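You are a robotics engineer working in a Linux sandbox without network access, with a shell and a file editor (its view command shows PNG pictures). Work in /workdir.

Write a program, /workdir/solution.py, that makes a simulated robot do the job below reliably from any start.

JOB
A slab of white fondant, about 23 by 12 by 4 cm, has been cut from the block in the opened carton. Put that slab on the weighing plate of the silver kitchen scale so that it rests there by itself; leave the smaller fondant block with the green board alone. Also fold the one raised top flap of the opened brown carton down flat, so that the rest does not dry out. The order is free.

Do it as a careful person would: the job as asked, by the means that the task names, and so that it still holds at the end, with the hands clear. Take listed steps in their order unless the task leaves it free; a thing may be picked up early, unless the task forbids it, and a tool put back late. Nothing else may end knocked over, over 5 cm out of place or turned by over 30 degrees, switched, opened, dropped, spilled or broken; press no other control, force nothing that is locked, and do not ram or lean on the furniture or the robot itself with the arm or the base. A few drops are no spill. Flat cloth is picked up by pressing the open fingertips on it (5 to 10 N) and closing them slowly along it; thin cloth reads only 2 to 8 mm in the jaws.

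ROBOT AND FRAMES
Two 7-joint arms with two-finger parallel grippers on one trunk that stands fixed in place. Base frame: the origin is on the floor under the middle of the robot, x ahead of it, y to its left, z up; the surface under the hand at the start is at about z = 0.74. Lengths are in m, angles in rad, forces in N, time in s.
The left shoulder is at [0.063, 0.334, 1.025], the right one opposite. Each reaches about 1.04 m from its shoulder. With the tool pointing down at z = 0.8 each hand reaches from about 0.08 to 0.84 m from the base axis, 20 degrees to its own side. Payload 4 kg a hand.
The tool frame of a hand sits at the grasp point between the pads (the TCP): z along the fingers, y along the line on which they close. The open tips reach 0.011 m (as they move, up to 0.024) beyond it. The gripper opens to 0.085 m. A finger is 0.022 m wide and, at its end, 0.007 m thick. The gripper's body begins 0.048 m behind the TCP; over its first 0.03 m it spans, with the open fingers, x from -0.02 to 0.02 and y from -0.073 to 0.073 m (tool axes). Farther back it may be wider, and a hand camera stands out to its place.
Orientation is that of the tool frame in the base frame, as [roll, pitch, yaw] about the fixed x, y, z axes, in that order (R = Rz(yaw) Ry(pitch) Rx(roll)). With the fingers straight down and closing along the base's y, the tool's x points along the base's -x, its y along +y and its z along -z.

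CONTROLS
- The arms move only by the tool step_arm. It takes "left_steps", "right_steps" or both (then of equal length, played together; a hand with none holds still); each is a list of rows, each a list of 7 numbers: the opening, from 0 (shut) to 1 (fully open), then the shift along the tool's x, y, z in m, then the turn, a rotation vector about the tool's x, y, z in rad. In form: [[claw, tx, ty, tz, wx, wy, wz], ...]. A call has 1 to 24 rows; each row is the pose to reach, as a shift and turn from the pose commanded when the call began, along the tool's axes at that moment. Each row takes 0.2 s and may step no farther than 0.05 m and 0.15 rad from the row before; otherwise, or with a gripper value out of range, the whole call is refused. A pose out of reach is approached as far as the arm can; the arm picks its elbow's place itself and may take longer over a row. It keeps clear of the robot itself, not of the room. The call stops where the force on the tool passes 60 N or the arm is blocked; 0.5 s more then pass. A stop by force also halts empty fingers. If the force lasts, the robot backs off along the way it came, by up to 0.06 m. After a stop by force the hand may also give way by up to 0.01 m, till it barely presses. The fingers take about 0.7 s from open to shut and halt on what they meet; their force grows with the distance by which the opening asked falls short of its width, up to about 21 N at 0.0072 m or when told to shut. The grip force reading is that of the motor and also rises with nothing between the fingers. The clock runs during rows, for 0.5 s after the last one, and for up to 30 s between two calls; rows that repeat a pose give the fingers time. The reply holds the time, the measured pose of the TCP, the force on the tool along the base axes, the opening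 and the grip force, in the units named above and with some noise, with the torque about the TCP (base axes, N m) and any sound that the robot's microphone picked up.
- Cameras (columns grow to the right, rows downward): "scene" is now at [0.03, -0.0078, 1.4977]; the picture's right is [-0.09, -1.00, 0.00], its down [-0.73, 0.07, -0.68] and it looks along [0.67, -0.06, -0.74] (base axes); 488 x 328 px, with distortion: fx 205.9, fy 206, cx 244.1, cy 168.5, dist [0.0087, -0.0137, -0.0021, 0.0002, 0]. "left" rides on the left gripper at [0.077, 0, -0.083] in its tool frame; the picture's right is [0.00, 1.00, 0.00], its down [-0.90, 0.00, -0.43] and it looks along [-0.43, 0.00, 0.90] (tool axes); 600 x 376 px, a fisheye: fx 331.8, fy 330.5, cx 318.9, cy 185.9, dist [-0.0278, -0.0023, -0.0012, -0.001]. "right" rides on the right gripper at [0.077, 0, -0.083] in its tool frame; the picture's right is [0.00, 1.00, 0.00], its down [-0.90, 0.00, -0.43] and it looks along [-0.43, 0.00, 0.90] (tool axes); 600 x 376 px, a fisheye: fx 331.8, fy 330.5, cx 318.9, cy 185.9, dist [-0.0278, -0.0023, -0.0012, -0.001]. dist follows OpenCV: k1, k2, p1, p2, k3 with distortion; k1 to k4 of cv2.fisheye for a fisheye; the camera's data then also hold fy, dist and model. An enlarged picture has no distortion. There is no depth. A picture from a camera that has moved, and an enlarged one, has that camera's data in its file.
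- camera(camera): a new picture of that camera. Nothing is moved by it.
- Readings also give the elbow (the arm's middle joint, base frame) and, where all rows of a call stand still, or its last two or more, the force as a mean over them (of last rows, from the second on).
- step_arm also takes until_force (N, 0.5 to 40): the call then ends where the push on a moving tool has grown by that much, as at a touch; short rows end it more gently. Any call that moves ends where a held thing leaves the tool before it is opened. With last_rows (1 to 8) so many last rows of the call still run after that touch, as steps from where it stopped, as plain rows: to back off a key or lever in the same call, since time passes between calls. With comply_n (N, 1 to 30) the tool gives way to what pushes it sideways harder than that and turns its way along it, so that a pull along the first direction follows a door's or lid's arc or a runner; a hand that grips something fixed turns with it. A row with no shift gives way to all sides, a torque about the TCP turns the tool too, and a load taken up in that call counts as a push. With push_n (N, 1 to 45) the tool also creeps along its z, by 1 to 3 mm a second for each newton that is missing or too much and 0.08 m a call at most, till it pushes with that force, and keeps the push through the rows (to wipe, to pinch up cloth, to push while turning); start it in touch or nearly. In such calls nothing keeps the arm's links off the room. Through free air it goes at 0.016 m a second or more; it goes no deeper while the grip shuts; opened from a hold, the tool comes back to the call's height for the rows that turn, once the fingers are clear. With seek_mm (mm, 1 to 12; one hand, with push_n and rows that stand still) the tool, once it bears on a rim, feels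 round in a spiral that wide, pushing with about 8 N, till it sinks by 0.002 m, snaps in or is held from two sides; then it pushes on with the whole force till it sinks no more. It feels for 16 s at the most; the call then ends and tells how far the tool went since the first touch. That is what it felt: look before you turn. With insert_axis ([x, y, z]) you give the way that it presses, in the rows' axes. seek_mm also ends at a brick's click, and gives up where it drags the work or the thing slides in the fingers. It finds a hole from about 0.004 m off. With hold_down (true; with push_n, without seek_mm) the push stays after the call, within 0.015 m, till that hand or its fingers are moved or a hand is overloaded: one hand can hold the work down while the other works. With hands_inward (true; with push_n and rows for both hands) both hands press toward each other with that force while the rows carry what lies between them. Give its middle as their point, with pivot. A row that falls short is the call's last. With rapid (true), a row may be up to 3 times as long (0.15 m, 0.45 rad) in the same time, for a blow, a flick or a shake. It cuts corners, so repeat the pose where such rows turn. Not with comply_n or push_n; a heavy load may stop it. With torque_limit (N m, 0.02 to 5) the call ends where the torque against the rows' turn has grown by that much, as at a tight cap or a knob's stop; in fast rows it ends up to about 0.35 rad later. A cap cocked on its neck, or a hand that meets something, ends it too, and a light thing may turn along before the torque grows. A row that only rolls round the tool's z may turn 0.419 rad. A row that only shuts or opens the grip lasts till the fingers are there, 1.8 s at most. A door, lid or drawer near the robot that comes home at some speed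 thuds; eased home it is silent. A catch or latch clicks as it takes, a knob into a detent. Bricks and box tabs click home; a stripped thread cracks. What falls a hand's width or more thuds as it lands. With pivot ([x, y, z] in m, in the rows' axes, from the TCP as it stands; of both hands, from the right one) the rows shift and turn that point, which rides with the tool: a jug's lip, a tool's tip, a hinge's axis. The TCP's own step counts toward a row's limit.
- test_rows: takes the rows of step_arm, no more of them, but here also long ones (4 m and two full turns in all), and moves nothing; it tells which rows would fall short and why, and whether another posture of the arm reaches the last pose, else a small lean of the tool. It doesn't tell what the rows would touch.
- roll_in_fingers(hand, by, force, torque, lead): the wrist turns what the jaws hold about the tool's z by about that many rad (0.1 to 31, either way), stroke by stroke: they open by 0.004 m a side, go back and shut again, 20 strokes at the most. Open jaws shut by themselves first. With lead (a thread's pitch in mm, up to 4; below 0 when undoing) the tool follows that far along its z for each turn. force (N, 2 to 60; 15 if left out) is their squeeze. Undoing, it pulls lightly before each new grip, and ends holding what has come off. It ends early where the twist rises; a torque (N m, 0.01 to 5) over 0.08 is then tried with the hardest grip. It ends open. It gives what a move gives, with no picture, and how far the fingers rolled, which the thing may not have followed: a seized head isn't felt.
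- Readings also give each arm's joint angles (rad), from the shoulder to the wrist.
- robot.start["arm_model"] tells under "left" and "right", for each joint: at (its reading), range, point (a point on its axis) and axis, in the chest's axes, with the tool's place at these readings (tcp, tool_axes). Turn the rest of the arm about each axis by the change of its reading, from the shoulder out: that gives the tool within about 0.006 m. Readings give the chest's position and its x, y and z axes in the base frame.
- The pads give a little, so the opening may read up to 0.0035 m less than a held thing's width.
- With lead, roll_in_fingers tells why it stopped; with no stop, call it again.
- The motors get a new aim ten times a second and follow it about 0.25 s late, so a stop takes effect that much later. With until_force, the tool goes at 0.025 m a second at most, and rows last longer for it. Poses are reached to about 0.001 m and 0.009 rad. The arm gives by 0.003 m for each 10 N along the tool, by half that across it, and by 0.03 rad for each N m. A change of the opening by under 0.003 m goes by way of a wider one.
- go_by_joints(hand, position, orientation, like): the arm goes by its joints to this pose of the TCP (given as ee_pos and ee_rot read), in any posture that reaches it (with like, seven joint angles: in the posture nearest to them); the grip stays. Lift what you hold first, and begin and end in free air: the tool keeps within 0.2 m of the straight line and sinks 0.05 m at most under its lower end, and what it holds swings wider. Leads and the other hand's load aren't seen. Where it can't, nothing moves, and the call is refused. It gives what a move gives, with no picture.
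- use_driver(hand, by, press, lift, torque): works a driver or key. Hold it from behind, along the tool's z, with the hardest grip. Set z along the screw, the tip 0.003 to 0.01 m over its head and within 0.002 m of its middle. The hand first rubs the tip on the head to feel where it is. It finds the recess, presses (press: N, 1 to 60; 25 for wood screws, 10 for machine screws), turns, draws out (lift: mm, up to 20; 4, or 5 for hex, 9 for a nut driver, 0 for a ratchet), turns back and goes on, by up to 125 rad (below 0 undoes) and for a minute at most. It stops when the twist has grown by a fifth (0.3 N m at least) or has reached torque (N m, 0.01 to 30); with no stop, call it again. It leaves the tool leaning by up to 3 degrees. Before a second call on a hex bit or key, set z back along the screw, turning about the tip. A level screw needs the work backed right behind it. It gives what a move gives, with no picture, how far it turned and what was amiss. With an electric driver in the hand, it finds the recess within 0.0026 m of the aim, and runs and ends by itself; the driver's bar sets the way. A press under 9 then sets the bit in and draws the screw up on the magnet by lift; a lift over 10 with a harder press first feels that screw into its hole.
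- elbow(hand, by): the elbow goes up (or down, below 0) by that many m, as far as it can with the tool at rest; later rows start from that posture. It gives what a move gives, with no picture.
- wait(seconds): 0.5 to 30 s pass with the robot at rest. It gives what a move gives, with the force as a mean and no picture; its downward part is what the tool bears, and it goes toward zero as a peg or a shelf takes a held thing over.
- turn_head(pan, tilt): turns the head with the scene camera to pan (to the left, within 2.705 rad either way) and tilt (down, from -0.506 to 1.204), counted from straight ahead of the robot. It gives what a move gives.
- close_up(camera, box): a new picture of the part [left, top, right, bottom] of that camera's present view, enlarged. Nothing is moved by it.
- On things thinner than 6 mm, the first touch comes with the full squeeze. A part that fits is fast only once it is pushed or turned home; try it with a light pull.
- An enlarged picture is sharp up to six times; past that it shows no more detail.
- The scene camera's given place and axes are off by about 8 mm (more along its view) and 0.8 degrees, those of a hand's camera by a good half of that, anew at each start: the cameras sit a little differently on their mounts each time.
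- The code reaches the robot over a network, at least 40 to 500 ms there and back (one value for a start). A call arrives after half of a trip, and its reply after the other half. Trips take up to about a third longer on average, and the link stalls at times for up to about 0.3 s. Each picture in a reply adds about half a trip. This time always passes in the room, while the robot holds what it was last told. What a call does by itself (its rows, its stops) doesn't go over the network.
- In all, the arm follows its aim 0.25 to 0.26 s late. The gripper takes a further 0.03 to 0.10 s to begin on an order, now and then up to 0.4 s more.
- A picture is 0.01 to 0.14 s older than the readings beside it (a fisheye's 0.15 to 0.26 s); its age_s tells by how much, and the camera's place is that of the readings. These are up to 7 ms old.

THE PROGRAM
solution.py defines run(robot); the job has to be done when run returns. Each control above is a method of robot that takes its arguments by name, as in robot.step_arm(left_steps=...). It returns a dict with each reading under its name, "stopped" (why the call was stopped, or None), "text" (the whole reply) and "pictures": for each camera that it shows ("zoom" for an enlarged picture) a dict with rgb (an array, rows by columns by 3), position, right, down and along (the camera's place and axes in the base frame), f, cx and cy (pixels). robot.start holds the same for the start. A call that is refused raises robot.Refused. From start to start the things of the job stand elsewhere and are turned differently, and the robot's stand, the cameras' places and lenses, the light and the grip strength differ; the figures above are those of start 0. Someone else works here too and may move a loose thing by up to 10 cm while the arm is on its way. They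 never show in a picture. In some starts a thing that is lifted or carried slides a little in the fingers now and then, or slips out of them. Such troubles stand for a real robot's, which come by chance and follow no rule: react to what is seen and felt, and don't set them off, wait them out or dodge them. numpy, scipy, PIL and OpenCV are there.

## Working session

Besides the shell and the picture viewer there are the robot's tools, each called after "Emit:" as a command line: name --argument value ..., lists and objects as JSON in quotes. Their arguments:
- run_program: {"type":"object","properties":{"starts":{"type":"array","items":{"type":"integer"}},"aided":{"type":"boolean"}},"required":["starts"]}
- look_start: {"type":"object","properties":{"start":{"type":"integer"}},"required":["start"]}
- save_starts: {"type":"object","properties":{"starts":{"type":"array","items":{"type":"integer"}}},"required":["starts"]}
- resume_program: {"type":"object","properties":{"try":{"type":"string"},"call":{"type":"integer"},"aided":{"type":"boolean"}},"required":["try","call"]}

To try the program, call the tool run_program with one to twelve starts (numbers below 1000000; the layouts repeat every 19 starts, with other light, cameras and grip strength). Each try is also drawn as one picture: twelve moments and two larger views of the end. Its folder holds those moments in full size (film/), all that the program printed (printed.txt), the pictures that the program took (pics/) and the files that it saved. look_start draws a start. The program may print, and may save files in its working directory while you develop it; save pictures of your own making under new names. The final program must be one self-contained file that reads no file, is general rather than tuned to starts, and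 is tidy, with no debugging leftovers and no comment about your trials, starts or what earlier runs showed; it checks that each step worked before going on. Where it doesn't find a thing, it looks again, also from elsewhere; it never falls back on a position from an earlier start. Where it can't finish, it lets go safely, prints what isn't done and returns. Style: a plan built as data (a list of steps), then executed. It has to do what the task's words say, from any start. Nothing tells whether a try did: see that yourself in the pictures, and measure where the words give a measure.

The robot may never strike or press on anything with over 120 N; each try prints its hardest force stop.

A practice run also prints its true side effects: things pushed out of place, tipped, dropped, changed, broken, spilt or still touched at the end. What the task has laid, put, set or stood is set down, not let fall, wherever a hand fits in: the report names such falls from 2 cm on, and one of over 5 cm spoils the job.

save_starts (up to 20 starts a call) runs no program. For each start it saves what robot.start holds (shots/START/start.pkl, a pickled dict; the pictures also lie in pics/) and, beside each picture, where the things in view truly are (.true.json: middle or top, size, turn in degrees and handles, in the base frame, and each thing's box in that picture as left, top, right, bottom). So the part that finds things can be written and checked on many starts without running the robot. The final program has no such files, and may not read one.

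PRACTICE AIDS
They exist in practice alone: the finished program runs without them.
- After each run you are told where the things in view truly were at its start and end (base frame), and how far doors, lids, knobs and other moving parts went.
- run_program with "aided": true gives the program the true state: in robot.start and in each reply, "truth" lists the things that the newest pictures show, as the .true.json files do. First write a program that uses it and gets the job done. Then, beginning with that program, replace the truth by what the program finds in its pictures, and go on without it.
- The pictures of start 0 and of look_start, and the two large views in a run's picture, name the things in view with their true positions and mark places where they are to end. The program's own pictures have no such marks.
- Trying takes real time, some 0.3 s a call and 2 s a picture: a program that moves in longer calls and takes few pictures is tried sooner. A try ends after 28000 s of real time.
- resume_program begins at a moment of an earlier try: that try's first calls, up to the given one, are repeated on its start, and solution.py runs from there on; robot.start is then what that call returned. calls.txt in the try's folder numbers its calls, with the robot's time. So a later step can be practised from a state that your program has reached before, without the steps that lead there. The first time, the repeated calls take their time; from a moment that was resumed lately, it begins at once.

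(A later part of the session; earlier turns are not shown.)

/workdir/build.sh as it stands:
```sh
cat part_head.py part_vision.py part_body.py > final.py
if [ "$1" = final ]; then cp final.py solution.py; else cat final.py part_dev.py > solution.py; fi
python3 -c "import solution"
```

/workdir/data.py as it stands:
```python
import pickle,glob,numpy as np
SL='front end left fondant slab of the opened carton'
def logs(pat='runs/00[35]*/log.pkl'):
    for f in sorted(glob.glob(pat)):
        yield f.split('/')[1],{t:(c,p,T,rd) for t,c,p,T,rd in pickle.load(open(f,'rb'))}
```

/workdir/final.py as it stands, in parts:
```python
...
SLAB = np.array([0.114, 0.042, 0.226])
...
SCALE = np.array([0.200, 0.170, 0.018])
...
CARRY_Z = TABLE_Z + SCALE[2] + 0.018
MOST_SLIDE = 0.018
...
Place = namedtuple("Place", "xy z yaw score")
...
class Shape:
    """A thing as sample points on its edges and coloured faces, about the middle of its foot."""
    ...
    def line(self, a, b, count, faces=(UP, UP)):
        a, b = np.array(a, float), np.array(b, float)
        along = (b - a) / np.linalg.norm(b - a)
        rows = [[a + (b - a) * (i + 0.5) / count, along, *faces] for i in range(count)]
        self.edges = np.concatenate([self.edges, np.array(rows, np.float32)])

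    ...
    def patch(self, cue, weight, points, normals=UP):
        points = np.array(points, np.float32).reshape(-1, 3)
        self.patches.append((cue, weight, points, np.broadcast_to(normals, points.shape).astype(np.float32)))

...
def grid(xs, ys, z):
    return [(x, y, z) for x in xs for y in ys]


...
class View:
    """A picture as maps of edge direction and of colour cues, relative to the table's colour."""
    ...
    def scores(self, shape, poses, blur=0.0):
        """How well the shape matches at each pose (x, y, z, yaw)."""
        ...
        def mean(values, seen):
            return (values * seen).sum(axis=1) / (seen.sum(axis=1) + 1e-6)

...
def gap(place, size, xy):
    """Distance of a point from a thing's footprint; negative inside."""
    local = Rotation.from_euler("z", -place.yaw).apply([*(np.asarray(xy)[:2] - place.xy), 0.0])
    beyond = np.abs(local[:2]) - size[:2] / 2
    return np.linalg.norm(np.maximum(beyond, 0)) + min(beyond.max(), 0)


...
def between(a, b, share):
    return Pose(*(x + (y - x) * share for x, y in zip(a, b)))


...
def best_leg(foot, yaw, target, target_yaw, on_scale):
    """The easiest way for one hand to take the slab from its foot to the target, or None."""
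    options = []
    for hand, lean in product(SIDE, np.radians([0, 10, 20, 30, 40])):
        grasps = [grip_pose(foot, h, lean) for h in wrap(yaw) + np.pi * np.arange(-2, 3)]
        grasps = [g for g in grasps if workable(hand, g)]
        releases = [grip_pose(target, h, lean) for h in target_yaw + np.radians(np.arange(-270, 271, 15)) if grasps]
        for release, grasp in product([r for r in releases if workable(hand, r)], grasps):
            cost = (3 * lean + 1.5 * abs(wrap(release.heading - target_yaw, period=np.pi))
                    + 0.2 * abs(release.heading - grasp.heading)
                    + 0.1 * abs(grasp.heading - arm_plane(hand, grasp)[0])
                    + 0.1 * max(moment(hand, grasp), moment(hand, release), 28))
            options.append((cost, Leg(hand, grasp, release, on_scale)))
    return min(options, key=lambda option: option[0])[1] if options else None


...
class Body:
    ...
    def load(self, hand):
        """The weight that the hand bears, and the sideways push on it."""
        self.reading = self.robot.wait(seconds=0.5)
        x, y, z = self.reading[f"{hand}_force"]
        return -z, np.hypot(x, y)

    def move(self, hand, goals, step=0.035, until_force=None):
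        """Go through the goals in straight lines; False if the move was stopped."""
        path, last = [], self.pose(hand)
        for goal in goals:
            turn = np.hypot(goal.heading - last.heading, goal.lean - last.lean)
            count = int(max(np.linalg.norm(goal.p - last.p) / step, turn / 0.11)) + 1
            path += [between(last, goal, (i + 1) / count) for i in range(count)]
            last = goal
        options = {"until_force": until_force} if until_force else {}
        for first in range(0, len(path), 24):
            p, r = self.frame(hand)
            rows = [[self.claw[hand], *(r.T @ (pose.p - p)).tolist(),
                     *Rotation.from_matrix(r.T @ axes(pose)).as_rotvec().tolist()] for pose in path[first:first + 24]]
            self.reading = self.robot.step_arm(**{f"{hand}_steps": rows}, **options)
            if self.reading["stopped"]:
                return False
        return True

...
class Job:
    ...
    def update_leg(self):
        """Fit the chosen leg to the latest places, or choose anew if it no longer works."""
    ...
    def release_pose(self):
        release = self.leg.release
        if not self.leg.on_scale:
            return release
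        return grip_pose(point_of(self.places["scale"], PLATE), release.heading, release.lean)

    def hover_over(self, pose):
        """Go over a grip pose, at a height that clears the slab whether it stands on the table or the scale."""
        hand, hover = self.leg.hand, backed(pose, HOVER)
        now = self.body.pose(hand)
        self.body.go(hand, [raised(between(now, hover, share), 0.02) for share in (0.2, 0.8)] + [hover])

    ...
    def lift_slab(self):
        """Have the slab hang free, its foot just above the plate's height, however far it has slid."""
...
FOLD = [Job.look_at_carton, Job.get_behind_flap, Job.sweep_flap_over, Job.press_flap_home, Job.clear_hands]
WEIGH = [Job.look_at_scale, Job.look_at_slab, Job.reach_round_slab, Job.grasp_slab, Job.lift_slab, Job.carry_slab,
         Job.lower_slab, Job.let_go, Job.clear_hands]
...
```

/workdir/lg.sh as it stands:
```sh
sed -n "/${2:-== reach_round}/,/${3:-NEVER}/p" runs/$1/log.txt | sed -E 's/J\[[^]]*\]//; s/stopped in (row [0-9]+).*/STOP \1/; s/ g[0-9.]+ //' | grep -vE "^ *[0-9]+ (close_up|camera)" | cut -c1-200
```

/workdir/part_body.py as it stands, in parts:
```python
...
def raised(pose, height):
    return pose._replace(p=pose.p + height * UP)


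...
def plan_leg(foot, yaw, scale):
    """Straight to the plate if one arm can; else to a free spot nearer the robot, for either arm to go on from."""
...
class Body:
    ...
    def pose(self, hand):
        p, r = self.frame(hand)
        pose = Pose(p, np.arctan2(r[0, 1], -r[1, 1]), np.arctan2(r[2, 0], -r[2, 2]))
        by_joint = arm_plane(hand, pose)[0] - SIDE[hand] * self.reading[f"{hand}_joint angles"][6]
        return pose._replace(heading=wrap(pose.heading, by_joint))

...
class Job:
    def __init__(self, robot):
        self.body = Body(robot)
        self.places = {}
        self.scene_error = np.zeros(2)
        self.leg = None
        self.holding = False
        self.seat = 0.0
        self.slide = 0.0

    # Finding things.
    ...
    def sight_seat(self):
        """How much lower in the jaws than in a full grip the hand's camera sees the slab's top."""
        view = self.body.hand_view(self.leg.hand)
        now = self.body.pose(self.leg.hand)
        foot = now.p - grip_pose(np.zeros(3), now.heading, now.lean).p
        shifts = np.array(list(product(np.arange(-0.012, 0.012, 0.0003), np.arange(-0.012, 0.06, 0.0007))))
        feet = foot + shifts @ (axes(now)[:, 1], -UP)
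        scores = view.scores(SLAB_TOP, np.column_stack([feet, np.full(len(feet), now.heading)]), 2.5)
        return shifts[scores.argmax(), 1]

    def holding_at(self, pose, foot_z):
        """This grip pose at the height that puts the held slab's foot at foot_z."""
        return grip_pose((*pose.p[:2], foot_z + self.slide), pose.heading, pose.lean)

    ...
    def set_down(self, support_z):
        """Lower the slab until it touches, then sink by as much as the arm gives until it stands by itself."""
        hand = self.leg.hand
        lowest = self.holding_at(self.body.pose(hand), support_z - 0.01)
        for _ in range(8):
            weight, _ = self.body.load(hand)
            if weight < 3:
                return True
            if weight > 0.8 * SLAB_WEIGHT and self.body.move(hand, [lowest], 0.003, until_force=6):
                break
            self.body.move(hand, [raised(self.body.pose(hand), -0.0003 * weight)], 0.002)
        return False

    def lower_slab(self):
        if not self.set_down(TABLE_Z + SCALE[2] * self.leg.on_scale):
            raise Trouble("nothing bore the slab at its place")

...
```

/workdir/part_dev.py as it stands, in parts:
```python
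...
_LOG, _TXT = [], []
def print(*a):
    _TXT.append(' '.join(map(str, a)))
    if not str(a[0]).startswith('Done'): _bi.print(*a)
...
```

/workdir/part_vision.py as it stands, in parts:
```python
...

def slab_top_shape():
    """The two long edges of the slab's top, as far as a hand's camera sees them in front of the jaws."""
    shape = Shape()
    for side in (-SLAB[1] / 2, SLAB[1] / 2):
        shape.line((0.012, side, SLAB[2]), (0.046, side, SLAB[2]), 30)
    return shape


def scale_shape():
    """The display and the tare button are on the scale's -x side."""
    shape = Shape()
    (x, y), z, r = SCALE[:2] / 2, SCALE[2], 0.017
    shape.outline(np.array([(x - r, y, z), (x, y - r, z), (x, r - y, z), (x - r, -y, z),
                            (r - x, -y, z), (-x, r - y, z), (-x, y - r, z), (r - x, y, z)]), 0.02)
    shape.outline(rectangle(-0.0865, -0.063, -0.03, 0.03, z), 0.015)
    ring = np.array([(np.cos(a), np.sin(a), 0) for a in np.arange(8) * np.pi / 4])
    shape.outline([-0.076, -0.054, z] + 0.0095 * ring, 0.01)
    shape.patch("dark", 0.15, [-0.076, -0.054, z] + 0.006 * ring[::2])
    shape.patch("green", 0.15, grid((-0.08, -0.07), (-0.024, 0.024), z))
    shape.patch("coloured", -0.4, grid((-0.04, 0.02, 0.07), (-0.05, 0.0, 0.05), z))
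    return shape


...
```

View /workdir/view/a.png

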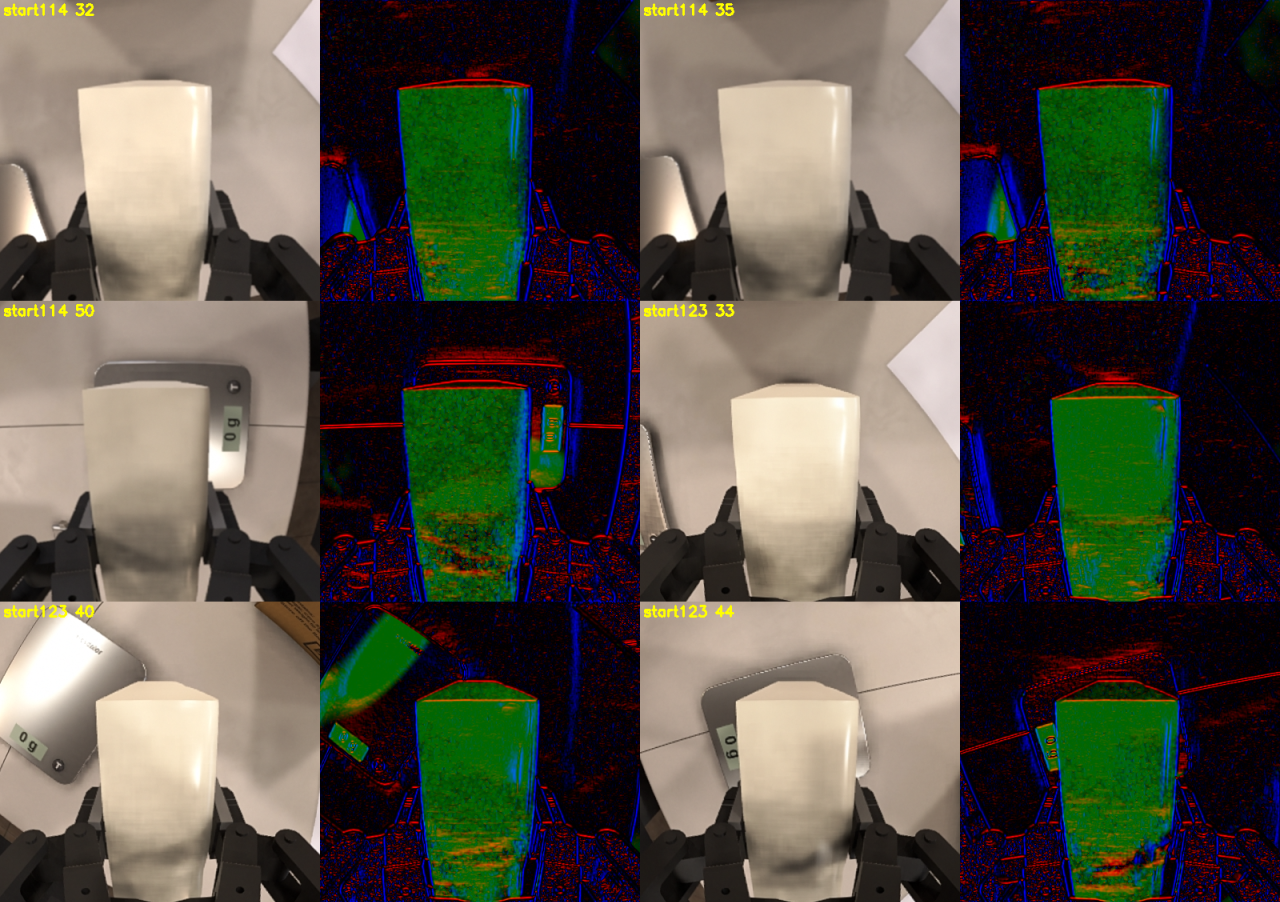

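```bash
cd /workdir && cat > ev4.py <<'E'
import glob,pickle,re,sys,itertools,numpy as np
import final as F
from data import SL
sets=[]
for d in sorted(glob.glob('runs/009*')+glob.glob('runs/01[0-9]*')):
    L={t:(c,p,T) for t,c,p,T,_ in pickle.load(open(d+'/log.pkl','rb')) if c in('left','right')}
    lines=open(d+'/log.txt').read().split('\n'); cur=None
    for i,l in enumerate(lines):
        m=re.match(r' *\d+ (step|wait) . t[0-9.]+ \[([^\]]*)\]',l)
        if m: pos=np.array(eval(m[2]))
        if l.startswith('== grasp_slab'): cur=[]; sets.append((d,cur))
        if l.startswith('    seat'):
            c,p,T=L[lines[i-1].split()[0]]
            if SL not in T: continue
            r=np.array(p['right']); h=np.arctan2(r[0],-r[1])
            cur.append((F.View(p),pos,h,T[SL]['centre'][2]-0.113))
def shape(w,off,x0=0.012,x1=0.046):
    sh=F.Shape(); y,z=F.SLAB[1]/2,F.SLAB[2]
    for s in(-y,y): sh.line((x0,s,z),(x1,s,z),30)
    if w:
        xs=np.linspace(x0,x1,10)
        sh.patch('white',w,F.grid(xs,(-y+off,y-off),z)); sh.patch('white',-w,F.grid(xs,(-y-off,y+off),z))
    return sh
S=np.array(list(itertools.product(np.arange(-0.012,0.012,0.0003),np.arange(-0.012,0.06,0.0007))))
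for w,off,pen,B in [(0,0,0,2.5),(0,0,0.05,2.5),(0,0,0.1,2.5),(0.3,0.001,0,2.5),(0.3,0.001,0.05,2.5),(0,0,0,1.5),(0,0,0.05,1.5),(0.3,0.001,0.05,1.5)]:
    sh=shape(w,off); E=[]
    for d,cur in sets:
        ref=None
        for v,pos,h,z0 in cur:
            P=np.c_[pos[0]-S[:,0]*np.sin(h),pos[1]+S[:,0]*np.cos(h),z0-S[:,1],0*S[:,0]+h]
            sc=v.scores(sh,P,B)
            if ref is None: ref=S[sc.argmax()]; continue
            sc=sc-pen*np.abs(S[:,0]-ref[0])/0.001
            E.append((S[sc.argmax(),1]-ref[1])*1e3)
    E=np.sort(E); print(w,off,pen,B,len(E),'rms %.1f'%np.sqrt(np.mean(E**2)),E[:4].round(1),E[-4:].round(1))
E
python3 ev4.py
```

```text
0 0 0 2.5 56 rms 3.3 [-19.6  -1.4  -1.4  -1.4] [2.8 4.2 8.4 8.4]
0 0 0.05 2.5 56 rms 1.9 [-2.1 -1.4 -1.4 -1.4] [2.8 4.2 7.7 8.4]
0 0 0.1 2.5 56 rms 1.8 [-2.1 -1.4 -1.4 -1.4] [2.8 3.5 7.7 7.7]
0.3 0.001 0 2.5 56 rms 1.2 [-2.1 -1.4 -1.4 -0.7] [2.1 2.1 2.8 4.2]
0.3 0.001 0.05 2.5 56 rms 1.2 [-2.1 -1.4 -1.4 -0.7] [2.1 2.8 2.8 4.2]
0 0 0 1.5 56 rms 2.1 [-2.8 -1.4 -1.4 -1.4] [2.8 4.2 9.1 9.1]
0 0 0.05 1.5 56 rms 1.2 [-2.8 -1.4 -1.4 -1.4] [2.1 2.8 2.8 4.2]
0.3 0.001 0.05 1.5 56 rms 1.2 [-1.4 -1.4 -1.4 -0.7] [2.8 2.8 2.8 4.2]
```

```bash
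cd /workdir && python3 - <<'E'
s=open('part_vision.py').read()
a=s.index('def slab_top_shape'); b=s.index('def scale_shape')
s=s[:a]+'''def slab_top_shape():
    """The two long edges of the slab's top, as far as a hand's camera sees them in front of the jaws."""
    shape = Shape()
    xs, y, z = np.linspace(0.012, 0.046, 10), SLAB[1] / 2, SLAB[2]
    for side in (-y, y):
        shape.line((xs[0], side, z), (xs[-1], side, z), 30)
    shape.patch("white", 0.3, grid(xs, (0.001 - y, y - 0.001), z))
    shape.patch("white", -0.3, grid(xs, (-0.001 - y, y + 0.001), z))
    return shape


'''+s[b:]
open('part_vision.py','w').write(s)
s=open('part_body.py').read()
def rep(a,b,n=1):
    global s
    assert s.count(a)==n,(a,s.count(a))
    s=s.replace(a,b)
rep("now.heading)]), 2.5)","now.heading)]), 2.0)")
rep('''        lowest = self.holding_at(self.body.pose(hand), support_z - 0.01)
''','''        lowest = raised(self.holding_at(self.body.pose(hand), support_z), -0.01 - self.slide)
''')
rep('''            self.slide = 0.0
            self.set_down''','''            self.set_down''')
open('part_body.py','w').write(s)
E
sh build.sh; cat reach.py | head -30; cat > ev5.py <<'E'
import numpy as np, final as F, json, glob
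def truth(i):
    T={}
    for f in glob.glob(f'shots/{i}/pics/*.true.json'):
        j=json.load(open(f)); 
        for t in (j if isinstance(j,list) else j.get('things',[])): T[t['name']]=t
    return T
rng=np.random.default_rng(0)
for i in range(19):
    T=truth(i); sl=T['front end left fondant slab of the opened carton']; pan=np.array(T['kitchen scale pan']['top'][:2])
    fl=np.array(T['opened carton right flap']['centre'][:2]); carton=F.Place(fl+(-0.008,0.151),0.74,0.05,1)
    row=[]
    for what in('slab','scale'):
        s=''
        for a in np.radians(np.arange(0,360,45)):
            d=0.1*np.array([np.cos(a),np.sin(a)])
            xy=np.array(sl['centre'][:2])+d*(what=='slab'); sc=F.Place(pan-(0.018,0)+d*(what=='scale'),0.74,0.0,1)
            try:
                leg=F.plan_leg(np.array([*xy,0.74]),np.radians(sl['yaw']),sc); s+=str(round(np.degrees(leg.grasp.lean)/10)) if leg.on_scale else 'r'
            except F.Trouble: s+='X'
        row.append(s)
    print(i,np.round(sl['centre'][:2],2),sl['yaw'],pan,'carton front %.2f'%(carton.xy[0]-0.161),*row)
E
python3 ev5.py
```

```text
import json, numpy as np
def truth(i):
    d={}
    for c in ('scene','left','right'):
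        for t in json.load(open(f'shots/{i}/pics/000_{c}.true.json'))['things']: d[t['name']]=t
    return d
SH={'left':np.array([.063,.334,1.025]),'right':np.array([.063,-.334,1.025])}
def ax(phi,tau): return np.array([np.sin(tau)*np.cos(phi),np.sin(tau)*np.sin(phi),-np.cos(tau)])
def ok(h,xy,z,phi,tau,lim=0.718):
    a=ax(phi,tau); p=np.array([*xy,z])
    return max(np.linalg.norm(p-(0.31+b)*a-SH[h]) for b in (0,0.075))<lim
def plan(s,yaw,c):
    for tau in np.radians([0,10,20,30,40]):
        for h in ('left','right'):
            if any(ok(h,s,0.935,p,tau) for p in (yaw,yaw+np.pi)):
                for d in np.radians([0,15,30,45,60,90]):
                    if any(ok(h,c,0.953,p,tau) for p in (np.pi/2+d,np.pi/2-d,-np.pi/2+d,-np.pi/2-d)): return h,round(np.degrees(tau)),round(np.degrees(d))
    return None
if __name__=='__main__':
    rng=np.random.default_rng(0); from collections import Counter; C=Counter()
    for i in range(19):
        d=truth(i); s=d['front end left fondant slab of the opened carton']; c=np.array(d['kitchen scale pan']['top'][:2])
        print(i,plan(s['centre'][:2],np.radians(s['yaw']),c))
        for k in range(40):
            a=rng.uniform(0,7); m=rng.uniform(.04,.1)*np.array([np.cos(a),np.sin(a)])
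            r=plan(np.array(s['centre'][:2])+m*(k%2),np.radians(s['yaw']),c+m*(1-k%2)); C[r and r[:2]]+=1
    print(C)
0 [ 0.59 -0.06] -7.0 [0.492 0.2  ] carton front 0.78 22000122 11110001
1 [ 0.38 -0.12] -178.0 [0.376 0.15 ] carton front 0.73 00000000 00000000
2 [ 0.49 -0.05] -143.0 [0.515 0.25 ] carton front 0.73 30000044 00000000
3 [ 0.42 -0.04] 35.0 [0.393 0.2  ] carton front 0.73 00000000 00000000
4 [ 0.59 -0.11] 78.0 [0.677 0.2  ] carton front 0.73 rr1004rr rrrr43rr
5 [ 0.52 -0.09] 13.0 [0.394 0.2  ] carton front 0.73 00000000 00000000
6 [ 0.43 -0.02] -59.0 [0.362 0.25 ] carton front 0.73 00000000 00000000
7 [ 0.45 -0.02] -28.0 [0.62 0.25] carton front 0.73 00000000 20000001
8 [ 0.41 -0.02] -152.0 [0.544 0.25 ] carton front 0.73 00000000 00000000
9 [ 0.59 -0.15] -1.0 [0.53 0.12] carton front 0.78 11101111 4r410002
10 [ 0.42 -0.02] 175.0 [0.377 0.25 ] carton front 0.73 00000000 00000000
11 [ 0.56 -0.1 ] -119.0 [0.634 0.15 ] carton front 0.78 rr0004rr rrrr213r
12 [ 0.58 -0.06] -90.0 [0.617 0.25 ] carton front 0.73 X30001rr 21111111
13 [ 0.54 -0.09] 26.0 [0.61 0.2 ] carton front 0.73 r20003rr 22222222
14 [ 0.57 -0.1 ] 111.0 [0.371 0.2  ] carton front 0.73 X3000000 22210000
15 [ 0.56 -0.11] -124.0 [0.423 0.2  ] carton front 0.73 11000111 3r420000
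16 [ 0.47 -0.02] 3.0 [0.65 0.25] carton front 0.73 00000001 32000002
17 [ 0.4  -0.05] -141.0 [0.464 0.2  ] carton front 0.78 00000000 00000000
18 [ 0.42 -0.07] 51.0 [0.547 0.2  ] carton front 0.73 00000001 00000000
```

```bash
cd /workdir && cat > part_inj.py <<'E'

# ---- fault injection (development only)
_LAY = {0:(.587,-.06),1:(.383,-.118),2:(.494,-.048),3:(.424,-.038),4:(.593,-.114),5:(.521,-.093),6:(.431,-.025),7:(.453,-.021),8:(.409,-.015),9:(.586,-.151),10:(.425,-.016),11:(.563,-.1),12:(.579,-.056),13:(.544,-.094),14:(.567,-.103),15:(.555,-.108),16:(.469,-.022),17:(.399,-.046),18:(.415,-.069)}
_CASES = {0:'slab_early',1:'scale_early',2:'slab_late_on_top',3:'slab_late_along',5:'scale_late',6:'drop_table',7:'drop_edge',8:'blind',9:'carton',10:'regrip',12:'lean40',13:'lean30',14:'slab_late_far',15:'drop_plate',16:'slip_edge',17:'scale_last',18:'scale_early2'}
_run2 = run
def _shift(job, name, d): job.places[name] = job.places[name]._replace(xy=job.places[name].xy + d)
def _before(lst, i, f):
    g = lst[i]; st = {}
    def h(job):
        if not st: st[1] = 1; _TXT.append('!! inject'); f(job)
        return g(job)
    lst[i] = h
def run(robot):
    global MOST_SLIDE, best_leg
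    c = [t['centre'] for t in robot.start['truth'] if t['name'].startswith('front end left')][0]
    case = _CASES[min(_LAY, key=lambda k: np.hypot(*(np.array(_LAY[k]) - c[:2])))]
    _bi.print('case', case)
    def regrasp(d):
        def f(job):
            h = job.leg.grasp.heading; v = np.array([[np.cos(h), -np.sin(h)], [np.sin(h), np.cos(h)]]) @ d
            _shift(job, 'slab', v); job.update_leg(); job.hover_over(job.leg.grasp)
        return f
    def drop(where, rows):
        lift = Job.lift_slab; st = {}
        def carry(job):
            if not st:
                st[1] = 1; hand = job.leg.hand; now = job.body.pose(hand)
                for s in np.arange(0, 1.001, 0.005):
                    p = between(now, job.leg.release, s)
                    if gap(job.places['scale'], SCALE, p.p) < where: break
                job.body.move(hand, [job.holding_at(p, CARRY_Z)], 0.01); _TXT.append('!! drop')
                job.body.reading = job.body.robot.step_arm(**{f'{hand}_steps': [[c, 0, 0, 0, 0, 0, 0] for c in rows]})
                job.body.claw[hand] = 0.0
                job.lift_slab()
        _before(WEIGH, 5, carry)
    if case == 'slab_early': _before(WEIGH, 0, lambda j: _shift(j, 'slab', (-0.06, 0.08)))
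    if case == 'scale_early': _before(WEIGH, 0, lambda j: _shift(j, 'scale', (0.07, 0.07)))
    if case == 'scale_early2': _before(WEIGH, 0, lambda j: _shift(j, 'scale', (0.0, -0.1)))
    if case == 'slab_late_on_top': _before(WEIGH, 2, regrasp((0.0, 0.04)))
    if case == 'slab_late_along': _before(WEIGH, 2, regrasp((0.045, 0.0)))
    if case == 'slab_late_far': _before(WEIGH, 2, regrasp((0.0, 0.085)))
    if case == 'scale_late': _before(WEIGH, 5, lambda j: _shift(j, 'scale', (0.08, -0.06)))
    if case == 'scale_last':
        def f(job):
            _shift(job, 'scale', (0.045, 0.0)); job.leg = job.leg._replace(release=job.release_pose())
            job.body.move(job.leg.hand, [job.holding_at(job.leg.release, CARRY_Z)], 0.01)
        _before(WEIGH, 6, f)
    if case == 'drop_table': drop(0.1, [0.6, 0.6, 0, 0])
    if case == 'drop_edge': drop(0.015, [0.6, 0.6, 0, 0])
    if case == 'slip_edge': drop(0.0, [0.56, 0, 0])
    if case == 'drop_plate': drop(-0.05, [0.6, 0.6, 0, 0])
    if case == 'carton': _before(FOLD, 0, lambda j: _shift(j, 'carton', (-0.06, 0.08)))
    if case == 'regrip':
        def f(job): job.seat -= 0.02
        _before(WEIGH, 5, f)
    if case == 'blind':
        sight, n = Job.sight, {}
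        def s2(self, name, camera, near, within):
            n[name] = n.get(name, 0) + 1
            return None if n[name] <= (4 if name == 'slab' else 3) else sight(self, name, camera, near, within)
        Job.sight = s2
    if case.startswith('lean'):
        import inspect
        exec(inspect.getsource(best_leg).replace('[0, 10, 20, 30, 40]', f'[{case[4:]}]'), globals())
    _run2(robot)
E
cat final.py part_dev.py part_inj.py > solution.py; python3 -c "import solution"; python3 -c "print([(l,190+l) for l in (0,1,2,3,5,6,7,8,9,10,12,13,14,15,16,17,18)])"
```

```text
[(0, 190), (1, 191), (2, 192), (3, 193), (5, 195), (6, 196), (7, 197), (8, 198), (9, 199), (10, 200), (12, 202), (13, 203), (14, 204), (15, 205), (16, 206), (17, 207), (18, 208)]
```

Emit:
run_program --starts '[190,191,192,193,195,196,197,198]' --aided true

```text
start 190: the program ran to its end; ended at 155 s after 64 calls; force stops 0; side effects: none; picture: runs/011_start190/film.png
truly, at the start (base frame, m): front end left fondant slab of the opened carton middle [0.587, -0.06, 0.853], turned -7.0 degrees; kitchen scale pan top [0.492, 0.2, 0.758], turned -90.0 degrees; opened carton right flap middle [0.946, -0.229, 1.037], turned to 120.0 degrees (shut 0.0, open 150.0); kitchen scale tare button middle [0.398, 0.145, 0.759], slid to -0.0 (shut 0.0, open 0.002); kitchen scale middle [0.474, 0.2, 0.749], turned -90.0 degrees
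truly, at the end (base frame, m): front end left fondant slab of the opened carton middle [0.492, 0.2, 0.871], turned -90.0 degrees; kitchen scale pan top [0.492, 0.2, 0.758], turned -90.0 degrees; opened carton right flap middle [0.941, -0.142, 0.989], turned to -0.0 degrees (shut 0.0, open 150.0); wire bow middle [0.598, 0.5, 0.75], turned -90.0 degrees
truly, parts that move: opened carton right flap turns from 0 (shut) to 150 (open) degrees: 120 at the start, -0 to 120 on the way, -0 at the end; kitchen scale tare button slides from 0 (shut) to 2 (open) mm: -0 at the start, -0 to -0 on the way, -0 at the end; opened carton front flap turns from 0 (shut) to 150 (open) degrees: -0 at the start, -0 to -0 on the way, -0 at the end; opened carton left flap turns from 0 (shut) to 150 (open) degrees: -0 at the start, -0 to -0 on the way, -0 at the end; opened carton back flap turns from 0 (shut) to 150 (open) degrees: -0 at the start, -0 to -0 on the way, -0 at the end; opened carton torn flap turns from 0 (shut) to 150 (open) degrees: -0 at the start, -0 to -0 on the way, -0 at the end
case slab_early

start 191: the program ran to its end; ended at 137 s after 56 calls; force stops 0; side effects: none; picture: runs/011_start191/film.png
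truly, at the start (base frame, m): front end left fondant slab of the opened carton middle [0.383, -0.118, 0.853], turned -178.0 degrees; kitchen scale pan top [0.376, 0.15, 0.758], turned -90.0 degrees; opened carton right flap middle [0.896, -0.279, 1.037], turned to 120.0 degrees (shut 0.0, open 150.0); opened carton front flap middle [0.788, -0.133, 0.985], turned to -0.0 degrees (shut 0.0, open 150.0); kitchen scale tare button middle [0.282, 0.095, 0.759], slid to -0.0 (shut 0.0, open 0.002)
truly, at the end (base frame, m): front end left fondant slab of the opened carton middle [0.374, 0.154, 0.871], turned -89.0 degrees; opened carton right flap middle [0.891, -0.192, 0.989], turned to -0.0 degrees (shut 0.0, open 150.0); wire bow middle [0.548, 0.45, 0.75], turned -90.0 degrees; taped carton front flap middle [0.854, 0.475, 0.985], turned to -0.0 degrees (shut 0.0, open 150.0); yellow-ended wooden block middle [0.719, -0.572, 0.797], turned -135.0 degrees; bottom wax paper sheet middle [0.612, -0.447, 0.74]; middle wax paper sheet middle [0.613, -0.445, 0.741]; top wax paper sheet middle [0.614, -0.443, 0.741]
truly, parts that move: opened carton right flap turns from 0 (shut) to 150 (open) degrees: 120 at the start, -0 to 120 on the way, -0 at the end; opened carton front flap turns from 0 (shut) to 150 (open) degrees: -0 at the start, -0 to -0 on the way, -0 at the end; kitchen scale tare button slides from 0 (shut) to 2 (open) mm: -0 at the start, -0 to -0 on the way, -0 at the end; taped carton front flap turns from 0 (shut) to 150 (open) degrees: -0 at the start, -0 to -0 on the way, -0 at the end; opened carton left flap turns from 0 (shut) to 150 (open) degrees: -0 at the start, -0 to -0 on the way, -0 at the end; opened carton back flap turns from 0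 (shut) to 150 (open) degrees: -0 at the start, -0 to -0 on the way, -0 at the end; opened carton torn flap turns from 0 (shut) to 150 (open) degrees: -0 at the start, -0 to -0 on the way, -0 at the end
case scale_early

start 192: the program ran to its end; ended at 188 s after 74 calls; force stops 0; side effects: none; picture: runs/011_start192/film.png
truly, at the start (base frame, m): front end left fondant slab of the opened carton middle [0.494, -0.048, 0.853], turned -143.0 degrees; kitchen scale pan top [0.515, 0.25, 0.758], turned -90.0 degrees; opened carton right flap middle [0.896, -0.179, 1.037], turned to 120.0 degrees (shut 0.0, open 150.0); kitchen scale tare button middle [0.421, 0.195, 0.759], slid to -0.0 (shut 0.0, open 0.002)
truly, at the end (base frame, m): front end left fondant slab of the opened carton middle [0.51, 0.251, 0.871], turned -90.0 degrees; kitchen scale pan top [0.515, 0.25, 0.758], turned -90.0 degrees; opened carton right flap middle [0.891, -0.092, 0.989], turned to -0.0 degrees (shut 0.0, open 150.0); wire bow middle [0.548, 0.55, 0.75], turned -90.0 degrees; taped carton front flap middle [0.854, 0.575, 0.985], turned to -0.0 degrees (shut 0.0, open 150.0); yellow-ended wooden block middle [0.719, -0.472, 0.797], turned -135.0 degrees
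truly, parts that move: opened carton right flap turns from 0 (shut) to 150 (open) degrees: 120 at the start, -0 to 120 on the way, -0 at the end; kitchen scale tare button slides from 0 (shut) to 2 (open) mm: -0 at the start, -0 to -0 on the way, -0 at the end; taped carton front flap turns from 0 (shut) to 150 (open) degrees: -0 at the start, -0 to -0 on the way, -0 at the end; opened carton front flap turns from 0 (shut) to 150 (open) degrees: -0 at the start, -0 to -0 on the way, -0 at the end; opened carton left flap turns from 0 (shut) to 150 (open) degrees: -0 at the start, -0 to -0 on the way, -0 at the end; opened carton back flap turns from 0 (shut) to 150 (open) degrees: -0 at the start, -0 to -0 on the way, -0 at the end; opened carton torn flap turns from 0 (shut) to 150 (open) degrees: -0 at the start, -0 to -0 on the way, -0 at the end
case slab_late_on_top
While seeing to it that the slab stands on the scale's plate: the left hand was stopped on its way

start 193: the program ran to its end; ended at 158 s after 73 calls; force stops 0; side effects: none; picture: runs/011_start193/film.png
truly, at the start (base frame, m): front end left fondant slab of the opened carton middle [0.424, -0.038, 0.853], turned 35.0 degrees; kitchen scale pan top [0.393, 0.2, 0.758], turned -90.0 degrees; opened carton right flap middle [0.896, -0.229, 1.037], turned to 120.0 degrees (shut 0.0, open 150.0); kitchen scale tare button middle [0.299, 0.145, 0.759], slid to -0.0 (shut 0.0, open 0.002); kitchen scale middle [0.375, 0.2, 0.749], turned -90.0 degrees
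truly, at the end (base frame, m): front end left fondant slab of the opened carton middle [0.396, 0.214, 0.871], turned 91.0 degrees; kitchen scale pan top [0.393, 0.2, 0.758], turned -90.0 degrees; opened carton right flap middle [0.891, -0.142, 0.989], turned to -0.0 degrees (shut 0.0, open 150.0); wire bow middle [0.548, 0.5, 0.75], turned -90.0 degrees; taped carton front flap middle [0.854, 0.525, 0.985], turned to -0.0 degrees (shut 0.0, open 150.0); yellow-ended wooden block middle [0.719, -0.522, 0.797], turned -135.0 degrees; bottom wax paper sheet middle [0.612, -0.397, 0.74]; middle wax paper sheet middle [0.613, -0.395, 0.741]; top wax paper sheet middle [0.614, -0.393, 0.741]
truly, parts that move: opened carton right flap turns from 0 (shut) to 150 (open) degrees: 120 at the start, -0 to 120 on the way, -0 at the end; kitchen scale tare button slides from 0 (shut) to 2 (open) mm: -0 at the start, -0 to -0 on the way, -0 at the end; taped carton front flap turns from 0 (shut) to 150 (open) degrees: -0 at the start, -0 to -0 on the way, -0 at the end; opened carton front flap turns from 0 (shut) to 150 (open) degrees: -0 at the start, -0 to -0 on the way, -0 at the end; opened carton left flap turns from 0 (shut) to 150 (open) degrees: -0 at the start, -0 to -0 on the way, -0 at the end; opened carton back flap turns from 0 (shut) to 150 (open) degrees: -0 at the start, -0 to -0 on the way, -0 at the end; opened carton torn flap turns from 0 (shut) to 150 (open) degrees: -0 at the start, -0 to -0 on the way, -0 at the end
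case slab_late_along
While seeing to it that the slab stands on the scale's plate: the slab is not between the jaws

start 195: the program ran to its end; ended at 154 s after 62 calls; force stops 0; side effects: none; picture: runs/011_start195/film.png
truly, at the start (base frame, m): front end left fondant slab of the opened carton middle [0.521, -0.093, 0.853], turned 13.0 degrees; kitchen scale pan top [0.394, 0.2, 0.758], turned -90.0 degrees; opened carton right flap middle [0.896, -0.229, 1.037], turned to 120.0 degrees (shut 0.0, open 150.0); kitchen scale tare button middle [0.3, 0.145, 0.759], slid to -0.0 (shut 0.0, open 0.002); kitchen scale middle [0.376, 0.2, 0.749], turned -90.0 degrees
truly, at the end (base frame, m): front end left fondant slab of the opened carton middle [0.399, 0.202, 0.871], turned 90.0 degrees; kitchen scale pan top [0.394, 0.2, 0.758], turned -90.0 degrees; opened carton right flap middle [0.891, -0.142, 0.989], turned to -0.0 degrees (shut 0.0, open 150.0); wire bow middle [0.548, 0.5, 0.75], turned -90.0 degrees; taped carton front flap middle [0.854, 0.525, 0.985], turned to -0.0 degrees (shut 0.0, open 150.0); yellow-ended wooden block middle [0.719, -0.522, 0.797], turned -135.0 degrees; bottom wax paper sheet middle [0.612, -0.397, 0.74]; middle wax paper sheet middle [0.613, -0.395, 0.741]; top wax paper sheet middle [0.614, -0.393, 0.741]
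truly, parts that move: opened carton right flap turns from 0 (shut) to 150 (open) degrees: 120 at the start, -0 to 120 on the way, -0 at the end; kitchen scale tare button slides from 0 (shut) to 2 (open) mm: -0 at the start, -0 to -0 on the way, -0 at the end; taped carton front flap turns from 0 (shut) to 150 (open) degrees: -0 at the start, -0 to -0 on the way, -0 at the end; opened carton front flap turns from 0 (shut) to 150 (open) degrees: -0 at the start, -0 to -0 on the way, -0 at the end; opened carton left flap turns from 0 (shut) to 150 (open) degrees: -0 at the start, -0 to -0 on the way, -0 at the end; opened carton back flap turns from 0 (shut) to 150 (open) degrees: -0 at the start, -0 to -0 on the way, -0 at the end; opened carton torn flap turns from 0 (shut) to 150 (open) degrees: -0 at the start, -0 to -0 on the way, -0 at the end
case scale_late

start 196: the program ran to its end; ended at 196 s after 91 calls; force stops 0; side effects: none; picture: runs/011_start196/film.png
truly, at the start (base frame, m): front end left fondant slab of the opened carton middle [0.431, -0.025, 0.853], turned -59.0 degrees; kitchen scale pan top [0.362, 0.25, 0.758], turned -90.0 degrees; opened carton right flap middle [0.896, -0.179, 1.037], turned to 120.0 degrees (shut 0.0, open 150.0); kitchen scale tare button middle [0.268, 0.195, 0.759], slid to -0.0 (shut 0.0, open 0.002); kitchen scale middle [0.344, 0.25, 0.749], turned -90.0 degrees
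truly, at the end (base frame, m): front end left fondant slab of the opened carton middle [0.361, 0.25, 0.871], turned -90.0 degrees; kitchen scale pan top [0.362, 0.25, 0.758], turned -90.0 degrees; opened carton right flap middle [0.891, -0.092, 0.989], turned to -0.0 degrees (shut 0.0, open 150.0); wire bow middle [0.548, 0.55, 0.75], turned -90.0 degrees; taped carton front flap middle [0.854, 0.575, 0.985], turned to -0.0 degrees (shut 0.0, open 150.0); yellow-ended wooden block middle [0.719, -0.472, 0.797], turned -135.0 degrees
truly, parts that move: opened carton right flap turns from 0 (shut) to 150 (open) degrees: 120 at the start, -0 to 120 on the way, -0 at the end; kitchen scale tare button slides from 0 (shut) to 2 (open) mm: -0 at the start, -0 to -0 on the way, -0 at the end; taped carton front flap turns from 0 (shut) to 150 (open) degrees: -0 at the start, -0 to -0 on the way, -0 at the end; opened carton front flap turns from 0 (shut) to 150 (open) degrees: -0 at the start, -0 to -0 on the way, -0 at the end; opened carton left flap turns from 0 (shut) to 150 (open) degrees: -0 at the start, -0 to -0 on the way, -0 at the end; opened carton back flap turns from 0 (shut) to 150 (open) degrees: -0 at the start, -0 to -0 on the way, -0 at the end; opened carton torn flap turns from 0 (shut) to 150 (open) degrees: -0 at the start, -0 to -0 on the way, -0 at the end
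case drop_table
While seeing to it that the slab stands on the scale's plate: the slab has slid so far that it needs a new grip

start 197: the program ran to its end; ended at 529 s after 229 calls; force stops 0; side effects: carton slab was dropped, not set down; picture: runs/011_start197/film.png
truly, at the start (base frame, m): front end left fondant slab of the opened carton middle [0.453, -0.021, 0.853], turned -28.0 degrees; kitchen scale pan top [0.62, 0.25, 0.758], turned -90.0 degrees; opened carton right flap middle [0.896, -0.179, 1.037], turned to 120.0 degrees (shut 0.0, open 150.0); kitchen scale tare button middle [0.526, 0.195, 0.759], slid to -0.0 (shut 0.0, open 0.002); opened carton front flap middle [0.788, -0.033, 0.985], turned to -0.0 degrees (shut 0.0, open 150.0); kitchen scale middle [0.602, 0.25, 0.749], turned -90.0 degrees
truly, at the end (base frame, m): front end left fondant slab of the opened carton middle [0.617, -0.007, 0.798], turned -72.0 degrees; kitchen scale pan top [0.62, 0.25, 0.758], turned -90.0 degrees; opened carton right flap middle [0.891, -0.092, 0.989], turned to -0.0 degrees (shut 0.0, open 150.0); wire bow middle [0.548, 0.55, 0.75], turned -90.0 degrees; taped carton front flap middle [0.854, 0.575, 0.985], turned to -0.0 degrees (shut 0.0, open 150.0); yellow-ended wooden block middle [0.719, -0.472, 0.797], turned -135.0 degrees
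truly, parts that move: opened carton right flap turns from 0 (shut) to 150 (open) degrees: 120 at the start, -0 to 120 on the way, -0 at the end; kitchen scale tare button slides from 0 (shut) to 2 (open) mm: -0 at the start, -0 to -0 on the way, -0 at the end; opened carton front flap turns from 0 (shut) to 150 (open) degrees: -0 at the start, -0 to -0 on the way, -0 at the end; taped carton front flap turns from 0 (shut) to 150 (open) degrees: -0 at the start, -0 to -0 on the way, -0 at the end; opened carton left flap turns from 0 (shut) to 150 (open) degrees: -0 at the start, -0 to -0 on the way, -0 at the end; opened carton back flap turns from 0 (shut) to 150 (open) degrees: -0 at the start, -0 to -0 on the way, -0 at the end; opened carton torn flap turns from 0 (shut) to 150 (open) degrees: -0 at the start, -0 to -0 on the way, -0 at the end; taped carton right flap turns from 0 (shut) to 150 (open) degrees: -0 at the start, -0 to -0 on the way, -0 at the end
case drop_edge
While seeing to it that the slab stands on the scale's plate: the slab has slipped out of the jaws
While seeing to it that the slab stands on the scale's plate: the slab is no longer where it was
While seeing to it that the slab stands on the scale's plate: the slab does not stay put
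While seeing to it that the slab stands on the scale's plate: the slab is no longer where it was
While seeing to it that the slab stands on the scale's plate: the slab is no longer where it was
While seeing to it that the slab stands on the scale's plate: the slab is no longer where it was
While seeing to it that the slab stands on the scale's plate: the slab is no longer where it was
While seeing to it that the slab stands on the scale's plate: the slab is no longer where it was
While seeing to it that the slab stands on the scale's plate: the slab is no longer where it was
While seeing to it that the slab stands on the scale's plate: the slab is no longer where it was
NOT DONE: the slab stands on the scale's plate

start 198: the program ran to its end; ended at 210 s after 103 calls; force stops 0; side effects: none; picture: runs/011_start198/film.png
truly, at the start (base frame, m): front end left fondant slab of the opened carton middle [0.409, -0.015, 0.853], turned -152.0 degrees; kitchen scale pan top [0.544, 0.25, 0.758], turned -90.0 degrees; opened carton right flap middle [0.896, -0.179, 1.037], turned to 120.0 degrees (shut 0.0, open 150.0); kitchen scale tare button middle [0.45, 0.195, 0.759], slid to -0.0 (shut 0.0, open 0.002)
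truly, at the end (base frame, m): front end left fondant slab of the opened carton middle [0.54, 0.251, 0.871], turned -90.0 degrees; kitchen scale pan top [0.544, 0.25, 0.758], turned -90.0 degrees; opened carton right flap middle [0.891, -0.092, 0.989], turned to -0.0 degrees (shut 0.0, open 150.0); wire bow middle [0.548, 0.55, 0.75], turned -90.0 degrees; taped carton front flap middle [0.854, 0.575, 0.985], turned to -0.0 degrees (shut 0.0, open 150.0); yellow-ended wooden block middle [0.719, -0.472, 0.797], turned -135.0 degrees
truly, parts that move: opened carton right flap turns from 0 (shut) to 150 (open) degrees: 120 at the start, -0 to 120 on the way, -0 at the end; kitchen scale tare button slides from 0 (shut) to 2 (open) mm: -0 at the start, -0 to -0 on the way, -0 at the end; taped carton front flap turns from 0 (shut) to 150 (open) degrees: -0 at the start, -0 to -0 on the way, -0 at the end; opened carton left flap turns from 0 (shut) to 150 (open) degrees: -0 at the start, -0 to -0 on the way, -0 at the end; opened carton front flap turns from 0 (shut) to 150 (open) degrees: -0 at the start, -0 to -0 on the way, -0 at the end; opened carton back flap turns from 0 (shut) to 150 (open) degrees: -0 at the start, -0 to -0 on the way, -0 at the end; opened carton torn flap turns from 0 (shut) to 150 (open) degrees: -0 at the start, -0 to -0 on the way, -0 at the end
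case blind
```

```bash
cd /workdir && sh lg.sh 011_start197 "!! drop" "== look_at_slab" | cut -c1-170 | head -24; grep "fit slab" runs/011_start197/log.txt | sed -n '7,16p'; echo; sh lg.sh 011_start196 "!! drop" "== withdraw"; sh lg.sh 011_start193 "== lower" "== clear" | grep step | tail -3;  grep -E "fit (scale|slab)" runs/011_start193/log.txt | tail -14; python3 summ.py 011 | cut -c1-120
```

```text
!! drop
 38 step l t125.3 [0.5611, 0.147, 0.9764] F[-0.5, 0.6, 0.6] M[-0.02, 0.01, 0.02] o0.0003 [([0.617, -0.007, 0.798], -72.0, 90)]  heard: click
 39 wait l t126.8 [0.561, 0.1469, 0.9764] F[0.6, -0.5, -0.7] M[-0.02, 0.0, 0.0] o0.0003 [([0.617, -0.007, 0.798], -72.0, 90)]  
While seeing to it that the slab stands on the scale's plate: the slab has slipped out of the jaws
== put_away_slab
 40 step l t128.7 [0.561, 0.1469, 0.9764] F[-0.4, -0.5, -0.6] M[-0.01, -0.02, 0.01] o0.0852 [([0.617, -0.007, 0.798], -72.0, 90)]  
 41 step l t130.9 [0.5599, 0.1474, 1.0468] F[0.2, -0.2, -0.3] M[0.0, 0.01, 0.0] o0.0852 [([0.617, -0.007, 0.798], -72.0, 90)]  
== withdraw
 42 step l t132.8 [0.5599, 0.1474, 1.0961] F[-0.5, -0.6, -0.4] M[-0.06, 0.01, -0.01] o0.0852 [([0.617, -0.007, 0.798], -72.0, 90)]  
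 43 step l t134.9 [0.4364, 0.1938, 1.1416] F[1.0, -0.7, 0.0] M[0.0, -0.03, -0.02] o0.0852 [([0.617, -0.007, 0.798], -72.0, 90)]  
 44 go_b l t141.2 [0.4802, 0.5197, 1.1497] F[0.7, 0.5, 0.6] M[0.01, 0.02, -0.02] o0.0852 [([0.617, -0.007, 0.798], -72.0, 90)]  
    fit scale scene [0.5995 0.257 ] z0.735 yaw0.5 s=0.84 half0.3
    fit scale scene [0.5989 0.2572] z0.734 yaw0.0 s=0.61 half0.05
    fit slab scene [0.4473 0.1852] z0.741 yaw0.4 s=0.59 half0.3
    fit slab scene [0.4461 0.1848] z0.742 yaw0.4 s=0.55 half0.05
== look_at_scale
 49 step l t152.5 [0.6207, 0.2483, 1.0272] F[0.2, -0.2, 0.0] M[-0.01, 0.0, -0.03] o0.0852 [([0.617, -0.007, 0.798], -72.0, 90)]  
    fit scale left [0.6014 0.2527] z0.736 yaw1.4 s=0.89 half0.12
== look_at_slab
    fit slab left [0.531  0.2987] z0.744 yaw89.8 s=0.52 half0.12
    fit slab scene [0.4461 0.1863] z0.743 yaw180.0 s=0.57 half0.3
    fit slab scene [0.4465 0.1819] z0.741 yaw182.3 s=0.55 half0.05
    fit slab scene [0.4377 0.1886] z0.743 yaw180.0 s=0.61 half0.3
    fit slab scene [0.442  0.2264] z0.738 yaw-0.4 s=0.53 half0.05
    fit slab scene [0.4973 0.2049] z0.735 yaw91.0 s=0.58 half0.3
    fit slab scene [0.4505 0.169 ] z0.745 yaw1.2 s=0.54 half0.05
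    fit slab left [0.611  0.0294] z0.738 yaw109.1 s=0.80 half0.3
    fit slab left [0.6195 0.0069] z0.740 yaw109.1 s=0.74 half0.05
    fit slab left [ 0.6075 -0.0208] z0.739 yaw92.9 s=0.57 half0.12

!! drop
 38 step l t106.0 [0.412, 0.0614, 0.979] F[-3.2, 1.2, 2.7] M[0.03, 0.08, 0.06] o0.0442 [([0.417, 0.047, 0.853], -68.0, 1)]  
 39 wait l t107.1 [0.412, 0.0614, 0.979] F[-1.5, 0.6, 3.0] M[0.02, 0.06, 0.08] o0.0442 [([0.417, 0.047, 0.853], -68.0, 1)]  
    seat 44.7 ref 6.2 slide 38.5 true 39.0
While seeing to it that the slab stands on the scale's plate: the slab has slid so far that it needs a new grip
== put_away_slab
 41 wait l t108.5 [0.412, 0.0614, 0.979] F[-2.7, 0.7, 2.8] M[-0.01, 0.06, 0.02] o0.0442 [([0.417, 0.047, 0.853], -68.0, 1)]  
 42 step l t109.7 [0.4123, 0.0616, 0.9781] F[-0.1, 0.1, -0.2] M[0.03, 0.01, -0.01] o0.0853 [([0.415, 0.046, 0.853], -68.0, 0)]  
 43 step l t112.2 [0.4119, 0.061, 1.0468] F[-0.9, -0.8, -0.3] M[0.04, 0.01, -0.03] o0.0853 [([0.415, 0.046, 0.853], -68.0, 0)]  
== withdraw
 63 step l t142.2 [0.3931, 0.2098, 0.965] F[0.9, 4.1, -2.5] M[0.04, 0.27, -0.08] o0.0437 [([0.394, 0.205, 0.875], 91.0, 5)]  
 65 step l t145.3 [0.3927, 0.2093, 0.9652] F[0.2, 0.4, 0.1] M[-0.01, 0.02, -0.01] o0.0853 [([0.396, 0.214, 0.871], 91.0, 0)]  
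 66 step l t147.1 [0.3928, 0.2101, 1.0309] F[0.6, -0.1, -0.4] M[0.0, 0.0, -0.07] o0.0853 [([0.396, 0.214, 0.871], 91.0, 0)]  
    fit scale scene [0.3787 0.1978] z0.733 yaw0.1 s=0.87 half0.3
    fit scale scene [0.3744 0.1973] z0.739 yaw0.9 s=0.80 half0.05
    fit slab scene [ 0.4281 -0.0347] z0.730 yaw34.9 s=0.94 half0.3
    fit slab scene [ 0.4252 -0.0372] z0.731 yaw35.2 s=0.85 half0.05
    fit scale left [0.3744 0.2087] z0.736 yaw-0.3 s=0.87 half0.12
    fit slab left [ 0.4308 -0.0293] z0.732 yaw33.3 s=1.05 half0.12
    fit slab left [ 0.4278 -0.0233] z0.737 yaw24.0 s=0.68 half0.12
    fit scale scene [0.3802 0.199 ] z0.724 yaw0.0 s=0.84 half0.12
    fit scale scene [0.3802 0.199 ] z0.724 yaw0.0 s=0.82 half0.12
    fit scale scene [0.3754 0.1976] z0.739 yaw0.9 s=0.71 half0.12
    fit scale scene [0.3774 0.1958] z0.737 yaw-0.5 s=0.63 half0.3
    fit scale scene [0.3735 0.197 ] z0.741 yaw1.1 s=0.69 half0.05
    fit slab scene [0.4045 0.2173] z0.736 yaw90.6 s=0.94 half0.3
    fit slab scene [0.3939 0.2099] z0.751 yaw90.6 s=0.79 half0.05
011_start190 ['left 10 [ -8. -91.]']   hang 94..94 tilt 1 seen 3 err -3..0  
011_start191 ['left 0 [ 2. 91.]']   hang 90..90 tilt 1 seen 0 err -3..-3  
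011_start192 ['left 0 [38. 90.]']   hang 87..88 tilt 0 seen 0 err -1..-0 ["While seeing to it that the slab stands on th
011_start193 ['left 0 [33. 91.]']   hang 89..90 tilt 5 seen 0 err -4..-2 ["While seeing to it that the slab stands on th
011_start195 ['right 0 [13. 90.]']   hang 87..87 tilt 1 seen 0 err 0..1  
011_start196 ['left 0 [-60. -89.]', 'left 0 [-67. -90.]']   hang 87..126 tilt 1 seen 38 err -2..1 ["While seeing to it t
011_start197 ['left 0 [-27. -89.]']   hang 88..178 tilt 90 seen 0 err -1..-1 ["While seeing to it that the slab stands o
011_start198 ['left 0 [28. 90.]']   hang 89..96 tilt 0 seen 6 err -3..-2  
```

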